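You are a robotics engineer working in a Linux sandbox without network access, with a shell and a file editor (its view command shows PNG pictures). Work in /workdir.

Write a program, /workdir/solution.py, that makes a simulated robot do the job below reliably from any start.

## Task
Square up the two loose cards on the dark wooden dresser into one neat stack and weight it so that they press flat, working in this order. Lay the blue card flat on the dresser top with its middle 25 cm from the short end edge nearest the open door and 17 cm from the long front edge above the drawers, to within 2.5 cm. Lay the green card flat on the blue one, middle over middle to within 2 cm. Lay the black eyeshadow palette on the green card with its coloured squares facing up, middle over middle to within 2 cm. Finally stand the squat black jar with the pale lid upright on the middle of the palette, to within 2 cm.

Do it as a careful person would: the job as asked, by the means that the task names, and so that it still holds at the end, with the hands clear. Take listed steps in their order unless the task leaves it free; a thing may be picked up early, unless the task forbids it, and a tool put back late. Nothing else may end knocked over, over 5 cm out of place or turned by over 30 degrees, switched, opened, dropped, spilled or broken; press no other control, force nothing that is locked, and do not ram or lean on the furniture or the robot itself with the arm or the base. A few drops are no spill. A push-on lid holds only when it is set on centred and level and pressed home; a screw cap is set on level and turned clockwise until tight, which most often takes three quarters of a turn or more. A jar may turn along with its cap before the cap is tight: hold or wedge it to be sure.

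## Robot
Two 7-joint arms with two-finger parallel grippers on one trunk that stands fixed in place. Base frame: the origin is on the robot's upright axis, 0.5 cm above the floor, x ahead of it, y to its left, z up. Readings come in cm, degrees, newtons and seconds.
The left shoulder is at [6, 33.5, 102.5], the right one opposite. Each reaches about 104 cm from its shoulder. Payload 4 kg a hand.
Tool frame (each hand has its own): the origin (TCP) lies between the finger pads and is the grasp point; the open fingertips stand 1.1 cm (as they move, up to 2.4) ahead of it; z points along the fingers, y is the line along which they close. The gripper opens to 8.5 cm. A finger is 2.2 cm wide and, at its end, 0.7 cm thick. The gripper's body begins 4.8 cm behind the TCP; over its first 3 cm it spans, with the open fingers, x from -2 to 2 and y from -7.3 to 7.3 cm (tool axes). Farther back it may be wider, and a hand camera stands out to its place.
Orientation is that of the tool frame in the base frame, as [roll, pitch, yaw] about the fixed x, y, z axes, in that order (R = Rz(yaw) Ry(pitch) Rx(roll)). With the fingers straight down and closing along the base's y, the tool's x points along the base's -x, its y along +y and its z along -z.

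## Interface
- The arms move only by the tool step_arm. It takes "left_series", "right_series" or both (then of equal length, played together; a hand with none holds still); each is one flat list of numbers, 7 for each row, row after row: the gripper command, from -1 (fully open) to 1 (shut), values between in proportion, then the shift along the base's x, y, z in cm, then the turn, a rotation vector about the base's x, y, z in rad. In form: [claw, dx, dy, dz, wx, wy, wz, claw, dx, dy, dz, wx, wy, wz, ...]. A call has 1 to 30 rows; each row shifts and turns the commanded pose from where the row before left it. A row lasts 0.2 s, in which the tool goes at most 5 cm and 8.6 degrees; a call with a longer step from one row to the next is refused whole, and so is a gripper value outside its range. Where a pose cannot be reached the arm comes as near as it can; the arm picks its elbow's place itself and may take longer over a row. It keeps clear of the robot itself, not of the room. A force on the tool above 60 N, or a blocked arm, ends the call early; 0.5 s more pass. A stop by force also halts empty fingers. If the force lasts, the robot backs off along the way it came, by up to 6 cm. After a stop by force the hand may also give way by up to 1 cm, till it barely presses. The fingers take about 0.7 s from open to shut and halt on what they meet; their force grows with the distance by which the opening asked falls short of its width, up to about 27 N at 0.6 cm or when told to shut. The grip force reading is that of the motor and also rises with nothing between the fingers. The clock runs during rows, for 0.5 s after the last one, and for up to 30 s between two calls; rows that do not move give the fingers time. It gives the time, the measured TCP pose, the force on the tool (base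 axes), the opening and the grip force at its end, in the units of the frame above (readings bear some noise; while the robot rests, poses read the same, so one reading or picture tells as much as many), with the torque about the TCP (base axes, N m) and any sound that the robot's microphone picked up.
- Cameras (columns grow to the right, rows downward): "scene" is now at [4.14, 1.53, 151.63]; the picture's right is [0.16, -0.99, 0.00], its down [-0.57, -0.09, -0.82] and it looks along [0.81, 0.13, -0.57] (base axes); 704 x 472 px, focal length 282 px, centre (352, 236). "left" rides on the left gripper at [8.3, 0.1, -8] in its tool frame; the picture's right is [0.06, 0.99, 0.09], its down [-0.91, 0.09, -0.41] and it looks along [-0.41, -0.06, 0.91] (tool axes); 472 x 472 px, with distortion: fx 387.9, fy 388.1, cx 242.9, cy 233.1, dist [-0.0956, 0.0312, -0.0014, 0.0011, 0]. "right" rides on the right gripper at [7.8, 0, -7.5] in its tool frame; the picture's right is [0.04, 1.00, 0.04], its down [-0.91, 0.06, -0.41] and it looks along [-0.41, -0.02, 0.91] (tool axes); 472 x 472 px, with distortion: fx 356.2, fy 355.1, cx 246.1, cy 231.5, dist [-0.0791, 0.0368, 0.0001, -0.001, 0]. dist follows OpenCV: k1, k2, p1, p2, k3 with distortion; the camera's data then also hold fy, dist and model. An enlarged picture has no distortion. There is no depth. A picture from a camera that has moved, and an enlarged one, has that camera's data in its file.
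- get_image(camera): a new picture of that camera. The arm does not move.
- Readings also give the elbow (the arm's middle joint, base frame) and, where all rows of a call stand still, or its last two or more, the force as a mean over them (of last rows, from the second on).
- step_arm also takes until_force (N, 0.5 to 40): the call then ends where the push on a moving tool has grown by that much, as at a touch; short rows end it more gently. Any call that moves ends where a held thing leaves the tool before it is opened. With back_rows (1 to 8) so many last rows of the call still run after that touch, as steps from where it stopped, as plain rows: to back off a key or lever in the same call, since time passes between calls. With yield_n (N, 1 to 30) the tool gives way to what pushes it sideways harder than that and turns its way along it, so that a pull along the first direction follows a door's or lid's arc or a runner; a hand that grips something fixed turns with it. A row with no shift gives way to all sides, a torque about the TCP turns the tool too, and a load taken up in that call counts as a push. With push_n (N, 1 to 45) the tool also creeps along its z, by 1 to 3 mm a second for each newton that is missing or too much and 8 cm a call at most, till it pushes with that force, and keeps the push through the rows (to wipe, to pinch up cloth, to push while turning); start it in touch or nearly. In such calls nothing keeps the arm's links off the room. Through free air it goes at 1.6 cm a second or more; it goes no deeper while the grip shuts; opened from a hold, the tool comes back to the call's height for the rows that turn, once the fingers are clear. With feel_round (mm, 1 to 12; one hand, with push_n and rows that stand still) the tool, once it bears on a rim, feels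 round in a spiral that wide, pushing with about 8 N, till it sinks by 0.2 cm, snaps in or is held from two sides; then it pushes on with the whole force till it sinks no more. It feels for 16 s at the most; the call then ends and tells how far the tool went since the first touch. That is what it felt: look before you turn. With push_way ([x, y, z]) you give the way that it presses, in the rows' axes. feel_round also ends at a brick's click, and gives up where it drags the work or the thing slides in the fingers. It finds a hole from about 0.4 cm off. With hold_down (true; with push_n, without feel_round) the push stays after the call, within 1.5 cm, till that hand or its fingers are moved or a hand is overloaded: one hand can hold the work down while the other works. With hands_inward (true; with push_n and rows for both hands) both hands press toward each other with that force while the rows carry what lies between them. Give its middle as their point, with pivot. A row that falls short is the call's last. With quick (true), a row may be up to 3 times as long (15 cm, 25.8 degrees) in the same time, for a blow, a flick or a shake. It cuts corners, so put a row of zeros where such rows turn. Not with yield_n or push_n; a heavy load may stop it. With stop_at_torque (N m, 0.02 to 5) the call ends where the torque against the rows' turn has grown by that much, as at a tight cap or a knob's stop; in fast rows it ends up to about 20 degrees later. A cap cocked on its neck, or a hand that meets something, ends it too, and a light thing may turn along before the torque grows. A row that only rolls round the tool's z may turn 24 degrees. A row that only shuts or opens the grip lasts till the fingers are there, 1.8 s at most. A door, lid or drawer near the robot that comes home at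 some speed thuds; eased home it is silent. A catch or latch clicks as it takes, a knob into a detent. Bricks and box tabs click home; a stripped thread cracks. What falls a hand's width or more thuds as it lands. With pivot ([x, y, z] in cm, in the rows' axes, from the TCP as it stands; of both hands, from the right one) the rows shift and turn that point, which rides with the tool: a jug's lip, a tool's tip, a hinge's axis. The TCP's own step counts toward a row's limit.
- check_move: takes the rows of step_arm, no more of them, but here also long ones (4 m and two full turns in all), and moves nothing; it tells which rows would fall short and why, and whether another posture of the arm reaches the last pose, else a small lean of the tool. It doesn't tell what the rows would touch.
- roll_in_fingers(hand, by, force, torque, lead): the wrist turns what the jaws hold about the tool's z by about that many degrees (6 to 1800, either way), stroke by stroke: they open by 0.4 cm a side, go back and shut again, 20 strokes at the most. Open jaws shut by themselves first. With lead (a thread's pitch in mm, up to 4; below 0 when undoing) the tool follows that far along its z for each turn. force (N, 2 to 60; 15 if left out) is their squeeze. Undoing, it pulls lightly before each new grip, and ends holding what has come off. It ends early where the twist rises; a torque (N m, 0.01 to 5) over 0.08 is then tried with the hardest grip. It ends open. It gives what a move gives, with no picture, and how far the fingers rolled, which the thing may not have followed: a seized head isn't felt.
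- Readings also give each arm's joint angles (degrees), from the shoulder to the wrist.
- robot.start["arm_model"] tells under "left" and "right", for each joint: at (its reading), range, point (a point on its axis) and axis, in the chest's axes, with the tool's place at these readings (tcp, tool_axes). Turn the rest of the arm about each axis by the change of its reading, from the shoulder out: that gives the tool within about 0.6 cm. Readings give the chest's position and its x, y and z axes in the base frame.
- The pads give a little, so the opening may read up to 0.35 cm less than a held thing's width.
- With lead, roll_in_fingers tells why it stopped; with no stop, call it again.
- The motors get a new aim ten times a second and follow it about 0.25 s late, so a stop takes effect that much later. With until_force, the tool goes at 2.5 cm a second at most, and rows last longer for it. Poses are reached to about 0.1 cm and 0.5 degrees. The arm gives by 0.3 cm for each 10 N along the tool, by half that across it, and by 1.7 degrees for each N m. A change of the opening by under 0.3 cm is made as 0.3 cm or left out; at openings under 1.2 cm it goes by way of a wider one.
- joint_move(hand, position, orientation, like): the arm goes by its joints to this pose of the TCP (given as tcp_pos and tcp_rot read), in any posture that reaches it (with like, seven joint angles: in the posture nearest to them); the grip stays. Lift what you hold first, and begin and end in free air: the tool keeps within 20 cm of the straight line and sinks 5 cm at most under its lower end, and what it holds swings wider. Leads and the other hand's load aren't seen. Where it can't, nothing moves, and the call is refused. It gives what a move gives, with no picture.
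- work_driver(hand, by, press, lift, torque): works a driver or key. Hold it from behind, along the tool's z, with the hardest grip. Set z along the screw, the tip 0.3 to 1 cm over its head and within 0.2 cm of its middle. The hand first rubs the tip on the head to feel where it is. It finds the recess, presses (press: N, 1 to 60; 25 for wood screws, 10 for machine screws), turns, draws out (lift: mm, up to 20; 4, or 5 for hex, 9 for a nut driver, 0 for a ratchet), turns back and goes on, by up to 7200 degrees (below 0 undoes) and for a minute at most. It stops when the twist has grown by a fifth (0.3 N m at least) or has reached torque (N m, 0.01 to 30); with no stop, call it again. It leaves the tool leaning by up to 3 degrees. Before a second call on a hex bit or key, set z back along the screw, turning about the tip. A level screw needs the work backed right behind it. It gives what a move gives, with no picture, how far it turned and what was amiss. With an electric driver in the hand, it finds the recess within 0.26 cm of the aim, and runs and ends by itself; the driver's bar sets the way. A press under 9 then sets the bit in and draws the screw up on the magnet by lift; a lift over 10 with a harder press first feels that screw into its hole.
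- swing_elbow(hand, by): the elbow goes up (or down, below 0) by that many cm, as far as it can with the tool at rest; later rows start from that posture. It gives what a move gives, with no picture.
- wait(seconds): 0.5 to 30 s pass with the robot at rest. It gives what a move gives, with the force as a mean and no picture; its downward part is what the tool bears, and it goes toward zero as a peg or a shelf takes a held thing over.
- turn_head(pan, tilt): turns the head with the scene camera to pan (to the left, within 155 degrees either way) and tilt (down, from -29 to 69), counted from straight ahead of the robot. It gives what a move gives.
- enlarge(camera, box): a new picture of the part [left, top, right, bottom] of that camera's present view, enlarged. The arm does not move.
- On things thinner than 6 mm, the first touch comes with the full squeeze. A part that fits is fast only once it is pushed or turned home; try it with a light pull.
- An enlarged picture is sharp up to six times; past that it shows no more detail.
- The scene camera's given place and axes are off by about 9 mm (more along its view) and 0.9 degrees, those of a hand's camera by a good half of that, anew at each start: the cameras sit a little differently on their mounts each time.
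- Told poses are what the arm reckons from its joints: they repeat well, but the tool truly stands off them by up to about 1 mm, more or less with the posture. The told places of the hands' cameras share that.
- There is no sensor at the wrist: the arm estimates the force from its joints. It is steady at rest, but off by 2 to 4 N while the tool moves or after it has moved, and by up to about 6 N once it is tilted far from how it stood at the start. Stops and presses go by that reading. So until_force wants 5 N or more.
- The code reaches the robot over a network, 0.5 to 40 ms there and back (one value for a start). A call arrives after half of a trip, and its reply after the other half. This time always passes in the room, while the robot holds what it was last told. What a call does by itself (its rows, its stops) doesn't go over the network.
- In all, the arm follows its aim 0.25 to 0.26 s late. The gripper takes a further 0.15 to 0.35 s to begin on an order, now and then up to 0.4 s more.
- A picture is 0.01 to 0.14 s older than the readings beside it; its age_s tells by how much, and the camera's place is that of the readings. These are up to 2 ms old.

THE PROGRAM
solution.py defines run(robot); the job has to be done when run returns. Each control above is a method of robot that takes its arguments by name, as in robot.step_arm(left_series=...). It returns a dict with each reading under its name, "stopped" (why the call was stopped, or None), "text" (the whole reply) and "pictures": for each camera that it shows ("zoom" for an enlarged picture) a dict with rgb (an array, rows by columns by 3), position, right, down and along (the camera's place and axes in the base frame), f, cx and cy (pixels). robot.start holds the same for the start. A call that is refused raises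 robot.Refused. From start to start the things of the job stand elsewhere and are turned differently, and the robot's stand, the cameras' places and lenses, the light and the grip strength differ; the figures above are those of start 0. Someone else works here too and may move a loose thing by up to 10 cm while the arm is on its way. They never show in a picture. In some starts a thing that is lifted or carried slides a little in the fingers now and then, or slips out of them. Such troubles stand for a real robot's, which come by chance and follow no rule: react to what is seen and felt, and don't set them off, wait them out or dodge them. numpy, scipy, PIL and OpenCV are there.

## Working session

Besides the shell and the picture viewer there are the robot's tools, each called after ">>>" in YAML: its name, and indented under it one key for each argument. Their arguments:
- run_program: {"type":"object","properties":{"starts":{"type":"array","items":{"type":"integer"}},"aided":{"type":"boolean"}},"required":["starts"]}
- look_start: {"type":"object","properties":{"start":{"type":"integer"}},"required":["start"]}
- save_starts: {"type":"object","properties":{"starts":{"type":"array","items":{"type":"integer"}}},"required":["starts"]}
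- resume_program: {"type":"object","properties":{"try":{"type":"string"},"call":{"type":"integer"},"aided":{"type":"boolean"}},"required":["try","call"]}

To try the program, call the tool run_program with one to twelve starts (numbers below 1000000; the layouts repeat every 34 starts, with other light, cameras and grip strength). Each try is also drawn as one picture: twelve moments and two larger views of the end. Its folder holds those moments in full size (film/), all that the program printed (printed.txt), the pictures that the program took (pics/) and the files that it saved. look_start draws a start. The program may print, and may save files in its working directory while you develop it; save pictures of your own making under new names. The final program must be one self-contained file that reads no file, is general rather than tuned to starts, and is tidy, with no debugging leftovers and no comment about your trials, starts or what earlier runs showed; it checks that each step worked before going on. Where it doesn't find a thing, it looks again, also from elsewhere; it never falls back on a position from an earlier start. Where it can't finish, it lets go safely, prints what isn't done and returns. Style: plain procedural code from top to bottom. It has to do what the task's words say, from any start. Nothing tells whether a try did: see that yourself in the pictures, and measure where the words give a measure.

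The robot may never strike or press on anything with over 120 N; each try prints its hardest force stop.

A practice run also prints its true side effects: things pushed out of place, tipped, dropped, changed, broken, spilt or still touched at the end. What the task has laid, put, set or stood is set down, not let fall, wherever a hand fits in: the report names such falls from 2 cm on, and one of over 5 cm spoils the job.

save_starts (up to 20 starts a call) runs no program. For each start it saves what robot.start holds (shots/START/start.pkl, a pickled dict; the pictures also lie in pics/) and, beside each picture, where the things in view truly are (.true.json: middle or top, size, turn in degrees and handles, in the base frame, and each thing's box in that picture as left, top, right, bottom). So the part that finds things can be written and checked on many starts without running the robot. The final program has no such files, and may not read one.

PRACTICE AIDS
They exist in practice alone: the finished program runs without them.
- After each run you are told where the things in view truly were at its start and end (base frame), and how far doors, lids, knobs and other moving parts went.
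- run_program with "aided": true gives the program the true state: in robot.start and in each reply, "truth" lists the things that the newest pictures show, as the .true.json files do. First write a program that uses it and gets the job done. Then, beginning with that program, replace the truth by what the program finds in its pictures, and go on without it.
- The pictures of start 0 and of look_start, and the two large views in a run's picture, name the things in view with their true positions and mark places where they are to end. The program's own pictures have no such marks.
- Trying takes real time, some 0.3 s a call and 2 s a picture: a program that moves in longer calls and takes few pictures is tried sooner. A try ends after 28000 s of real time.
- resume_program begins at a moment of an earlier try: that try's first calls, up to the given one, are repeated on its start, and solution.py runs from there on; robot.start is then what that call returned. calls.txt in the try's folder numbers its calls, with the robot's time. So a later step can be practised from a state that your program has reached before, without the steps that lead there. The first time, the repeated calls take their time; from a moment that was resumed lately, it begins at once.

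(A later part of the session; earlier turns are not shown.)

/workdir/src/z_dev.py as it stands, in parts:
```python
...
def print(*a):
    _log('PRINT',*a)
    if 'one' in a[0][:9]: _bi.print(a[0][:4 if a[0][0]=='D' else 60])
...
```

>>> run_program:
  starts: [3400,3403,3406,3409,3412,3415,3418,3421,3424,3427,3431,3433]

```text
start 3400: the program ran to its end; ended at 337 s after 170 calls; force stops 1, the hardest at 68 N; side effects: none; picture: runs/039_start3400/film.png
truly, at the start (base frame, cm): expired card middle [63.4, 7.2, 77.5], turned -91.0 degrees; expired card middle [63.9, 14.5, 77.5], turned -94.0 degrees; eyeshadow palette middle [91.3, 5.6, 78.1], turned -99.0 degrees; body butter jar middle [71.1, -2.3, 80.9], turned -90.0 degrees; shower cap middle [68.4, 32.6, 82.1], turned -103.0 degrees; lipstick middle [65.6, 22.7, 82.1], turned -104.0 degrees; hair tint bowl middle [68.6, 32.8, 80.3], turned -103.0 degrees; lipstick pouch middle [65.2, 22.0, 80.4], turned -104.0 degrees; lid middle [71.1, -2.3, 83.9], turned -90.0 degrees; body lotion tube middle [76.5, 23.3, 86.7], turned -130.0 degrees
truly, at the end (base frame, cm): expired card middle [84.0, 9.1, 77.5], turned -52.0 degrees; expired card middle [84.1, 9.1, 77.6], turned -51.0 degrees; eyeshadow palette middle [84.0, 9.2, 78.3], turned -142.0 degrees; body butter jar middle [84.2, 9.2, 82.3], turned -76.0 degrees; lipstick middle [65.6, 22.7, 82.1], turned -104.0 degrees; shower cap middle [68.4, 32.6, 82.1], turned -103.0 degrees; lipstick pouch middle [65.2, 22.0, 80.4], turned -104.0 degrees; hair tint bowl middle [68.6, 32.8, 80.3], turned -103.0 degrees; body lotion tube middle [76.5, 23.3, 86.7], turned -130.0 degrees
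truly, parts that move: dresser top left drawer slides from 0 (shut) to 306 (open) mm: 0 at the start, 0 to 0 on the way, 0 at the end; dresser middle left drawer slides from 0 (shut) to 306 (open) mm: 0 at the start, 0 to 0 on the way, 0 at the end
At the blue: the jar had to be set aside.
At the blue: stopped in row 4 (right hand): the held thing left the tool; the commanded pose is now the measured one.
Done: the stack is built and weighted.

start 3403: the program ran to its end; ended at 319 s after 151 calls; force stops 0; side effects: none; picture: runs/039_start3403/film.png
truly, at the start (base frame, cm): expired card middle [67.4, 6.9, 77.2], turned -132.0 degrees; expired card middle [71.7, 11.1, 77.2], turned -126.0 degrees; eyeshadow palette middle [85.0, -16.0, 77.8], turned -127.0 degrees; body butter jar middle [67.4, -5.4, 80.5], turned -142.0 degrees; lid middle [67.4, -5.4, 83.6], turned -142.0 degrees; lipstick middle [78.4, 17.3, 81.8], turned -151.0 degrees; lipstick pouch middle [77.6, 17.1, 80.0], turned -151.0 degrees
truly, at the end (base frame, cm): expired card middle [83.8, -5.6, 77.2], turned -63.0 degrees; expired card middle [83.8, -5.5, 77.3], turned -63.0 degrees; eyeshadow palette middle [83.6, -5.4, 78.0], turned -154.0 degrees; body butter jar middle [83.7, -5.3, 82.0], turned -146.0 degrees
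truly, parts that move: dresser top left drawer slides from 0 (shut) to 306 (open) mm: 0 at the start, 0 to 0 on the way, 0 at the end; dresser middle left drawer slides from 0 (shut) to 306 (open) mm: 0 at the start, 0 to 0 on the way, 0 at the end
Done: the stack is built and weighted.

start 3406: the program ran to its end; ended at 313 s after 160 calls; force stops 0; side effects: none; picture: runs/039_start3406/film.png
truly, at the start (base frame, cm): expired card middle [69.5, -0.1, 78.2], turned -141.0 degrees; expired card middle [74.6, 6.8, 78.2], turned -133.0 degrees; eyeshadow palette middle [87.9, -17.4, 78.8], turned -130.0 degrees; body butter jar middle [66.7, -11.1, 81.6], turned -129.0 degrees; lid middle [66.7, -11.1, 84.6], turned -129.0 degrees; lipstick middle [84.0, 5.7, 82.8], turned -119.0 degrees; lipstick pouch middle [83.4, 5.1, 81.1], turned -119.0 degrees; shower cap middle [88.0, 17.5, 82.8], turned -136.0 degrees; hair tint bowl middle [88.3, 17.6, 81.0], turned -136.0 degrees
truly, at the end (base frame, cm): expired card middle [84.8, -12.3, 78.2], turned -55.0 degrees; expired card middle [84.5, -12.3, 78.3], turned -56.0 degrees; eyeshadow palette middle [84.5, -12.4, 79.0], turned -146.0 degrees; body butter jar middle [84.6, -12.5, 83.1], turned -130.0 degrees
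truly, parts that move: dresser top left drawer slides from 0 (shut) to 306 (open) mm: 0 at the start, 0 to 0 on the way, 0 at the end; dresser middle left drawer slides from 0 (shut) to 306 (open) mm: 0 at the start, 0 to 0 on the way, 0 at the end
At the blue: the palette had to be set aside.
Done: the stack is built and weighted.

start 3409: the program ran to its end; ended at 343 s after 174 calls; force stops 0; side effects: none; picture: runs/039_start3409/film.png
truly, at the start (base frame, cm): expired card middle [68.0, 11.9, 77.4], turned -125.0 degrees; expired card middle [72.9, 19.0, 77.4], turned -131.0 degrees; eyeshadow palette middle [81.3, -8.3, 78.0], turned -123.0 degrees; body butter jar middle [68.1, -1.4, 80.8], turned -140.0 degrees; lid middle [68.1, -1.4, 83.8], turned -140.0 degrees; lipstick middle [79.9, 22.4, 82.0], turned -138.0 degrees; lipstick pouch middle [79.1, 22.0, 80.3], turned -138.0 degrees; shower cap middle [84.0, 31.0, 82.0], turned -129.0 degrees
truly, at the end (base frame, cm): expired card middle [84.6, 0.8, 77.4], turned -45.0 degrees; expired card middle [84.4, 1.0, 77.5], turned -46.0 degrees; eyeshadow palette middle [84.3, 1.1, 78.2], turned -136.0 degrees; body butter jar middle [84.3, 1.1, 82.3], turned -143.0 degrees
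truly, parts that move: dresser top left drawer slides from 0 (shut) to 306 (open) mm: 0 at the start, 0 to 0 on the way, 0 at the end; dresser middle left drawer slides from 0 (shut) to 306 (open) mm: 0 at the start, 0 to 0 on the way, 0 at the end
At the blue: the palette had to be set aside.
At the palette: the palette is not where it was.
Done: the stack is built and weighted.

start 3412: the program ran to its end; ended at 262 s after 128 calls; force stops 0; side effects: none; picture: runs/039_start3412/film.png
truly, at the start (base frame, cm): expired card middle [70.7, 4.3, 78.5], turned -134.0 degrees; expired card middle [74.5, 11.8, 78.5], turned -130.0 degrees; eyeshadow palette middle [87.3, -16.7, 79.1], turned -134.0 degrees; body butter jar middle [70.5, -8.6, 81.9], turned -118.0 degrees; lid middle [70.5, -8.6, 84.9], turned -118.0 degrees; lipstick middle [83.3, 11.0, 83.1], turned -76.0 degrees; lipstick pouch middle [83.3, 10.2, 81.4], turned -76.0 degrees; shower cap middle [86.4, 23.0, 83.1], turned -130.0 degrees; hair tint bowl middle [86.8, 23.1, 81.3], turned -130.0 degrees; body lotion tube middle [92.8, 13.4, 87.7], turned -110.0 degrees
truly, at the end (base frame, cm): expired card middle [86.9, -6.0, 78.5], turned -52.0 degrees; expired card middle [86.9, -5.9, 78.6], turned -52.0 degrees; eyeshadow palette middle [86.9, -5.9, 79.3], turned -142.0 degrees; body butter jar middle [87.1, -5.9, 83.4], turned -120.0 degrees
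truly, parts that move: dresser top left drawer slides from 0 (shut) to 306 (open) mm: 0 at the start, 0 to 0 on the way, 0 at the end; dresser middle left drawer slides from 0 (shut) to 306 (open) mm: 0 at the start, 0 to 0 on the way, 0 at the end
At the palette: the palette is not where it was.
Done: the stack is built and weighted.

start 3415: the program ran to its end; ended at 365 s after 174 calls; force stops 0; side effects: none; picture: runs/039_start3415/film.png
truly, at the start (base frame, cm): expired card middle [66.3, -1.6, 78.3], turned -135.0 degrees; expired card middle [72.9, 2.8, 78.3], turned -138.0 degrees; eyeshadow palette middle [84.6, -20.9, 78.9], turned -138.0 degrees; body butter jar middle [62.7, -14.0, 81.6], turned -145.0 degrees; lid middle [62.7, -14.0, 84.7], turned -145.0 degrees; lipstick middle [80.5, 4.5, 82.9], turned -136.0 degrees
truly, at the end (base frame, cm): expired card middle [80.1, -15.7, 78.3], turned -49.0 degrees; expired card middle [80.0, -15.7, 78.4], turned -49.0 degrees; eyeshadow palette middle [80.1, -15.7, 79.1], turned -139.0 degrees; body butter jar middle [80.1, -15.7, 83.1], turned -151.0 degrees; lid middle [80.1, -15.7, 86.2], turned -151.0 degrees
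truly, parts that move: dresser top left drawer slides from 0 (shut) to 306 (open) mm: 0 at the start, 0 to 0 on the way, 0 at the end; dresser middle left drawer slides from 0 (shut) to 306 (open) mm: 0 at the start, 0 to 0 on the way, 0 at the end
At the blue: the palette had to be set aside.
Done: the stack is built and weighted.

start 3418: the program ran to its end; ended at 331 s after 155 calls; force stops 0; side effects: none; picture: runs/039_start3418/film.png
truly, at the start (base frame, cm): expired card middle [71.4, 2.7, 77.3], turned -136.0 degrees; expired card middle [75.1, 7.5, 77.3], turned -135.0 degrees; eyeshadow palette middle [89.9, -17.9, 77.9], turned -141.0 degrees; body butter jar middle [70.4, -9.7, 80.7], turned -117.0 degrees; lid middle [70.4, -9.7, 83.7], turned -117.0 degrees; lipstick middle [82.1, 10.2, 81.9], turned -125.0 degrees; lipstick pouch middle [81.5, 9.6, 80.2], turned -125.0 degrees; shower cap middle [87.9, 19.4, 81.9], turned -154.0 degrees; hair tint bowl middle [88.2, 19.3, 80.1], turned -154.0 degrees; body lotion tube middle [90.0, 6.8, 86.5], turned -115.0 degrees
truly, at the end (base frame, cm): expired card middle [85.8, -9.9, 77.3], turned -55.0 degrees; expired card middle [85.7, -10.1, 77.4], turned -55.0 degrees; eyeshadow palette middle [85.6, -10.0, 78.1], turned -145.0 degrees; body butter jar middle [85.7, -10.0, 82.2], turned -120.0 degrees
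truly, parts that move: dresser top left drawer slides from 0 (shut) to 306 (open) mm: 0 at the start, 0 to 0 on the way, 0 at the end; dresser middle left drawer slides from 0 (shut) to 306 (open) mm: 0 at the start, 0 to 0 on the way, 0 at the end
At the blue: the blue is not where it was.
At the palette: stopped in row 3 (right hand): the held thing left the tool; the commanded pose is now the measured one.
Done: the stack is built and weighted.

start 3421: the program ran to its end; ended at 295 s after 130 calls; force stops 0; side effects: none; picture: runs/039_start3421/film.png
truly, at the start (base frame, cm): expired card middle [70.2, -0.6, 77.8], turned -142.0 degrees; expired card middle [73.8, 4.0, 77.8], turned -139.0 degrees; eyeshadow palette middle [77.8, -26.8, 78.4], turned -138.0 degrees; body butter jar middle [68.0, -11.4, 81.2], turned -140.0 degrees; lid middle [68.0, -11.4, 84.2], turned -140.0 degrees; lipstick middle [81.8, 7.3, 82.4], turned -134.0 degrees; lipstick pouch middle [81.1, 6.8, 80.7], turned -134.0 degrees; shower cap middle [88.2, 15.5, 82.4], turned -138.0 degrees; body lotion tube middle [87.8, 1.4, 87.0], turned -128.0 degrees; hair tint bowl middle [88.5, 15.5, 80.6], turned -138.0 degrees
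truly, at the end (base frame, cm): expired card middle [84.0, -13.7, 77.8], turned -67.0 degrees; expired card middle [83.6, -13.9, 77.9], turned -66.0 degrees; eyeshadow palette middle [83.5, -14.0, 78.6], turned -156.0 degrees; body butter jar middle [83.5, -13.9, 82.7], turned -145.0 degrees
truly, parts that move: dresser top left drawer slides from 0 (shut) to 306 (open) mm: 0 at the start, 0 to 0 on the way, 0 at the end; dresser middle left drawer slides from 0 (shut) to 306 (open) mm: 0 at the start, 0 to 0 on the way, 0 at the end
Done: the stack is built and weighted.

start 3424: the program ran to its end; ended at 360 s after 171 calls; force stops 0; side effects: none; picture: runs/039_start3424/film.png
truly, at the start (base frame, cm): expired card middle [70.7, 4.2, 77.5], turned -125.0 degrees; expired card middle [74.6, 10.2, 77.5], turned -128.0 degrees; eyeshadow palette middle [91.1, -12.8, 78.1], turned -125.0 degrees; body butter jar middle [71.6, -8.6, 80.9], turned -137.0 degrees; lipstick middle [80.2, 14.8, 82.1], turned -87.0 degrees; lid middle [71.6, -8.6, 83.9], turned -137.0 degrees; lipstick pouch middle [80.1, 14.0, 80.4], turned -87.0 degrees; shower cap middle [87.2, 22.6, 82.1], turned -130.0 degrees; hair tint bowl middle [87.5, 22.7, 80.3], turned -130.0 degrees; body lotion tube middle [92.2, 10.6, 86.7], turned -143.0 degrees
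truly, at the end (base frame, cm): expired card middle [87.1, -7.2, 77.5], turned -53.0 degrees; expired card middle [86.9, -7.4, 77.6], turned -54.0 degrees; eyeshadow palette middle [87.0, -7.4, 78.3], turned -143.0 degrees; body butter jar middle [87.1, -7.5, 82.4], turned -134.0 degrees
truly, parts that move: dresser top left drawer slides from 0 (shut) to 306 (open) mm: 0 at the start, 0 to 0 on the way, 0 at the end; dresser middle left drawer slides from 0 (shut) to 306 (open) mm: 0 at the start, 0 to 0 on the way, 0 at the end
At the blue: the palette had to be set aside.
At the green: the jar is not where it was.
Done: the stack is built and weighted.

start 3427: the program ran to its end; ended at 409 s after 178 calls; force stops 0; side effects: none; picture: runs/039_start3427/film.png
truly, at the start (base frame, cm): expired card middle [63.1, 0.4, 77.4], turned -135.0 degrees; expired card middle [69.6, 4.6, 77.4], turned -139.0 degrees; eyeshadow palette middle [82.7, -19.0, 78.0], turned -134.0 degrees; body butter jar middle [64.3, -12.4, 80.7], turned -123.0 degrees; lid middle [64.3, -12.4, 83.8], turned -123.0 degrees; lipstick middle [79.1, 7.0, 82.0], turned -105.0 degrees; lipstick pouch middle [78.8, 6.2, 80.2], turned -105.0 degrees; shower cap middle [82.4, 17.3, 82.0], turned -135.0 degrees; hair tint bowl middle [82.7, 17.3, 80.1], turned -135.0 degrees; body lotion tube middle [87.0, 5.7, 86.6], turned -121.0 degrees
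truly, at the end (base frame, cm): expired card middle [79.9, -12.3, 77.4], turned -50.0 degrees; expired card middle [79.8, -12.6, 77.5], turned -50.0 degrees; eyeshadow palette middle [79.8, -12.7, 78.2], turned -140.0 degrees; body butter jar middle [79.8, -12.8, 82.2], turned -127.0 degrees
truly, parts that move: dresser top left drawer slides from 0 (shut) to 306 (open) mm: 0 at the start, 0 to 0 on the way, 0 at the end; dresser middle left drawer slides from 0 (shut) to 306 (open) mm: 0 at the start, 0 to 0 on the way, 0 at the end
At the blue: the blue is not where it was.
Done: the stack is built and weighted.

start 3431: the program ran to its end; ended at 334 s after 161 calls; force stops 0; side effects: none; picture: runs/039_start3431/film.png
truly, at the start (base frame, cm): expired card middle [69.5, 1.7, 78.9], turned -135.0 degrees; expired card middle [74.3, 5.8, 78.9], turned -139.0 degrees; eyeshadow palette middle [83.9, -19.6, 79.5], turned -132.0 degrees; body butter jar middle [68.5, -11.4, 82.3], turned -150.0 degrees; lid middle [68.5, -11.4, 85.3], turned -150.0 degrees; lipstick middle [81.9, 10.5, 83.5], turned -124.0 degrees; lipstick pouch middle [81.3, 10.0, 81.8], turned -124.0 degrees; shower cap middle [87.8, 17.9, 83.5], turned -136.0 degrees; body lotion tube middle [88.7, 6.3, 88.1], turned -149.0 degrees; hair tint bowl middle [88.1, 18.0, 81.7], turned -136.0 degrees
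truly, at the end (base frame, cm): expired card middle [84.3, -11.6, 78.9], turned -56.0 degrees; expired card middle [84.0, -11.7, 79.0], turned -56.0 degrees; eyeshadow palette middle [84.2, -11.5, 79.7], turned -146.0 degrees; body butter jar middle [84.3, -11.6, 83.8], turned -154.0 degrees
truly, parts that move: dresser top left drawer slides from 0 (shut) to 306 (open) mm: 0 at the start, 0 to 0 on the way, 0 at the end; dresser middle left drawer slides from 0 (shut) to 306 (open) mm: 0 at the start, 0 to 0 on the way, 0 at the end
At the blue: the palette had to be set aside.
Done: the stack is built and weighted.

start 3433: the program ran to its end; ended at 375 s after 172 calls; force stops 0; side effects: none; picture: runs/039_start3433/film.png
truly, at the start (base frame, cm): expired card middle [67.8, 1.2, 79.0], turned -137.0 degrees; expired card middle [72.1, 6.0, 79.0], turned -131.0 degrees; eyeshadow palette middle [85.3, -23.2, 79.6], turned -129.0 degrees; body butter jar middle [67.3, -10.7, 82.3], turned -125.0 degrees; lid middle [67.3, -10.7, 85.4], turned -125.0 degrees; lipstick middle [80.7, 7.4, 83.6], turned -159.0 degrees; lipstick pouch middle [79.9, 7.3, 81.8], turned -159.0 degrees
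truly, at the end (base frame, cm): expired card middle [84.0, -11.9, 79.0], turned 156.0 degrees; expired card middle [83.6, -12.0, 79.1], turned -24.0 degrees; eyeshadow palette middle [83.7, -12.1, 79.8], turned -113.0 degrees; body butter jar middle [83.9, -12.2, 83.8], turned -130.0 degrees
truly, parts that move: dresser top left drawer slides from 0 (shut) to 306 (open) mm: 0 at the start, 0 to 0 on the way, 0 at the end; dresser middle left drawer slides from 0 (shut) to 306 (open) mm: 0 at the start, 0 to 0 on the way, 0 at the end
Done: the stack is built and weighted.
```

```bash
cd /workdir; sed -n 72,96p runs/039_start3400/calls.txt | tr '\n' ';'; ls runs/039_start3400/pics | sed -n 28,44p | tr '\n' ' '; python3 -c "
from PIL import Image
a=Image.open('runs/039_start3400/film.png'); print(a.size); a.resize((a.width*3//4,a.height*3//4)).save('v/a.png')"
```

```text
72 141.2 s step_arm;73 145.5 s step_arm;74 145.5 s get_image;75 145.8 s enlarge;76 149.6 s step_arm;77 151.1 s step_arm;78 154.3 s step_arm;79 160.9 s step_arm;80 166.5 s step_arm;81 168.0 s step_arm;82 168.7 s step_arm;83 170.8 s step_arm;84 170.8 s get_image;85 171.3 s enlarge;86 174.9 s step_arm;87 174.9 s get_image;88 175.4 s enlarge;89 181.3 s step_arm;90 184.9 s step_arm;91 184.9 s get_image;92 185.1 s enlarge;93 189.8 s step_arm;94 191.3 s step_arm;95 193.8 s step_arm;96 197.5 s step_arm;026_zoom.png 028_right.json 028_right.png 029_zoom.json 029_zoom.png 033_right.json 033_right.png 034_zoom.json 034_zoom.png 039_right.json 039_right.png 041_right.json 041_right.png 044_right.json 044_right.png 046_right.json 046_right.png (1280, 1000)
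```

View /workdir/v/a.png

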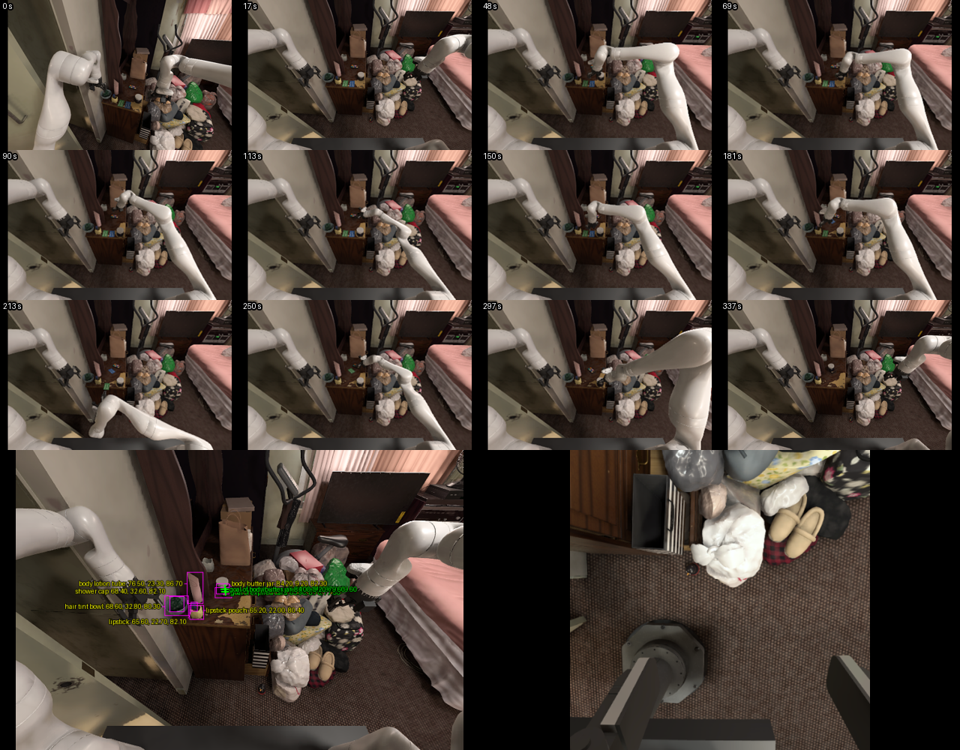

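```bash
cd /workdir && cmp solution.py final_a.py && echo same; python3 - <<'E'
import glob,cv2,numpy as np
ims=[]
for d in sorted(glob.glob('runs/039_start*')):
    a=cv2.imread(sorted(glob.glob(d+'/pics/*_zoom.png'))[-1])
    a=np.uint8(255*(a/255.)**0.7)[70:370,130:530]
    cv2.putText(a,d[-4:],(5,290),0,0.7,(0,255,255),2); ims.append(cv2.resize(a,(320,240),interpolation=cv2.INTER_AREA))
cv2.imwrite('v/ends039.png',np.vstack([np.hstack(ims[k:k+4]) for k in (0,4,8)]))
E
sed -n 50,72p runs/039_start3400/calls.txt | tr '\n' ';'
```

```text
same
50 85.1 s enlarge;51 89.7 s step_arm;52 89.7 s get_image;53 90.3 s enlarge;54 98.7 s step_arm;55 102.6 s step_arm;56 102.6 s get_image;57 103.0 s enlarge;58 106.6 s step_arm;59 108.6 s step_arm;60 109.3 s step_arm;61 109.3 s get_image;62 113.1 s step_arm;63 113.1 s get_image;64 118.3 s step_arm;65 120.3 s step_arm;66 121.8 s step_arm;67 126.3 s step_arm;68 128.2 s joint_move;69 131.8 s step_arm;70 131.8 s get_image;71 132.3 s enlarge;72 141.2 s step_arm;
```

View /workdir/v/ends039.png

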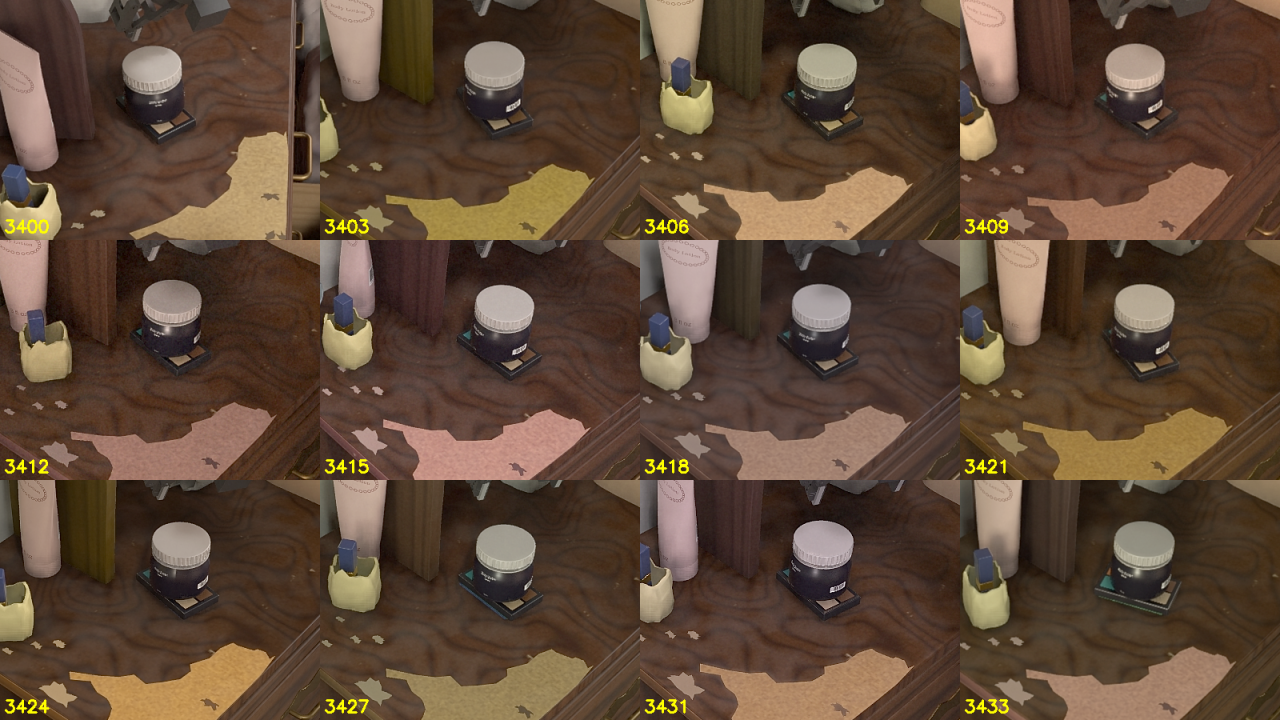

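```bash
cd /workdir && cmp final_a.py solution.py && echo same && python3 -c "import ast;ast.parse(open('solution.py').read());print('ok')" && wc -l solution.py && grep -nE "open\(|pickle|truth|imwrite|\.save\(" solution.py
```

```text
same
ok
1407 solution.py
```

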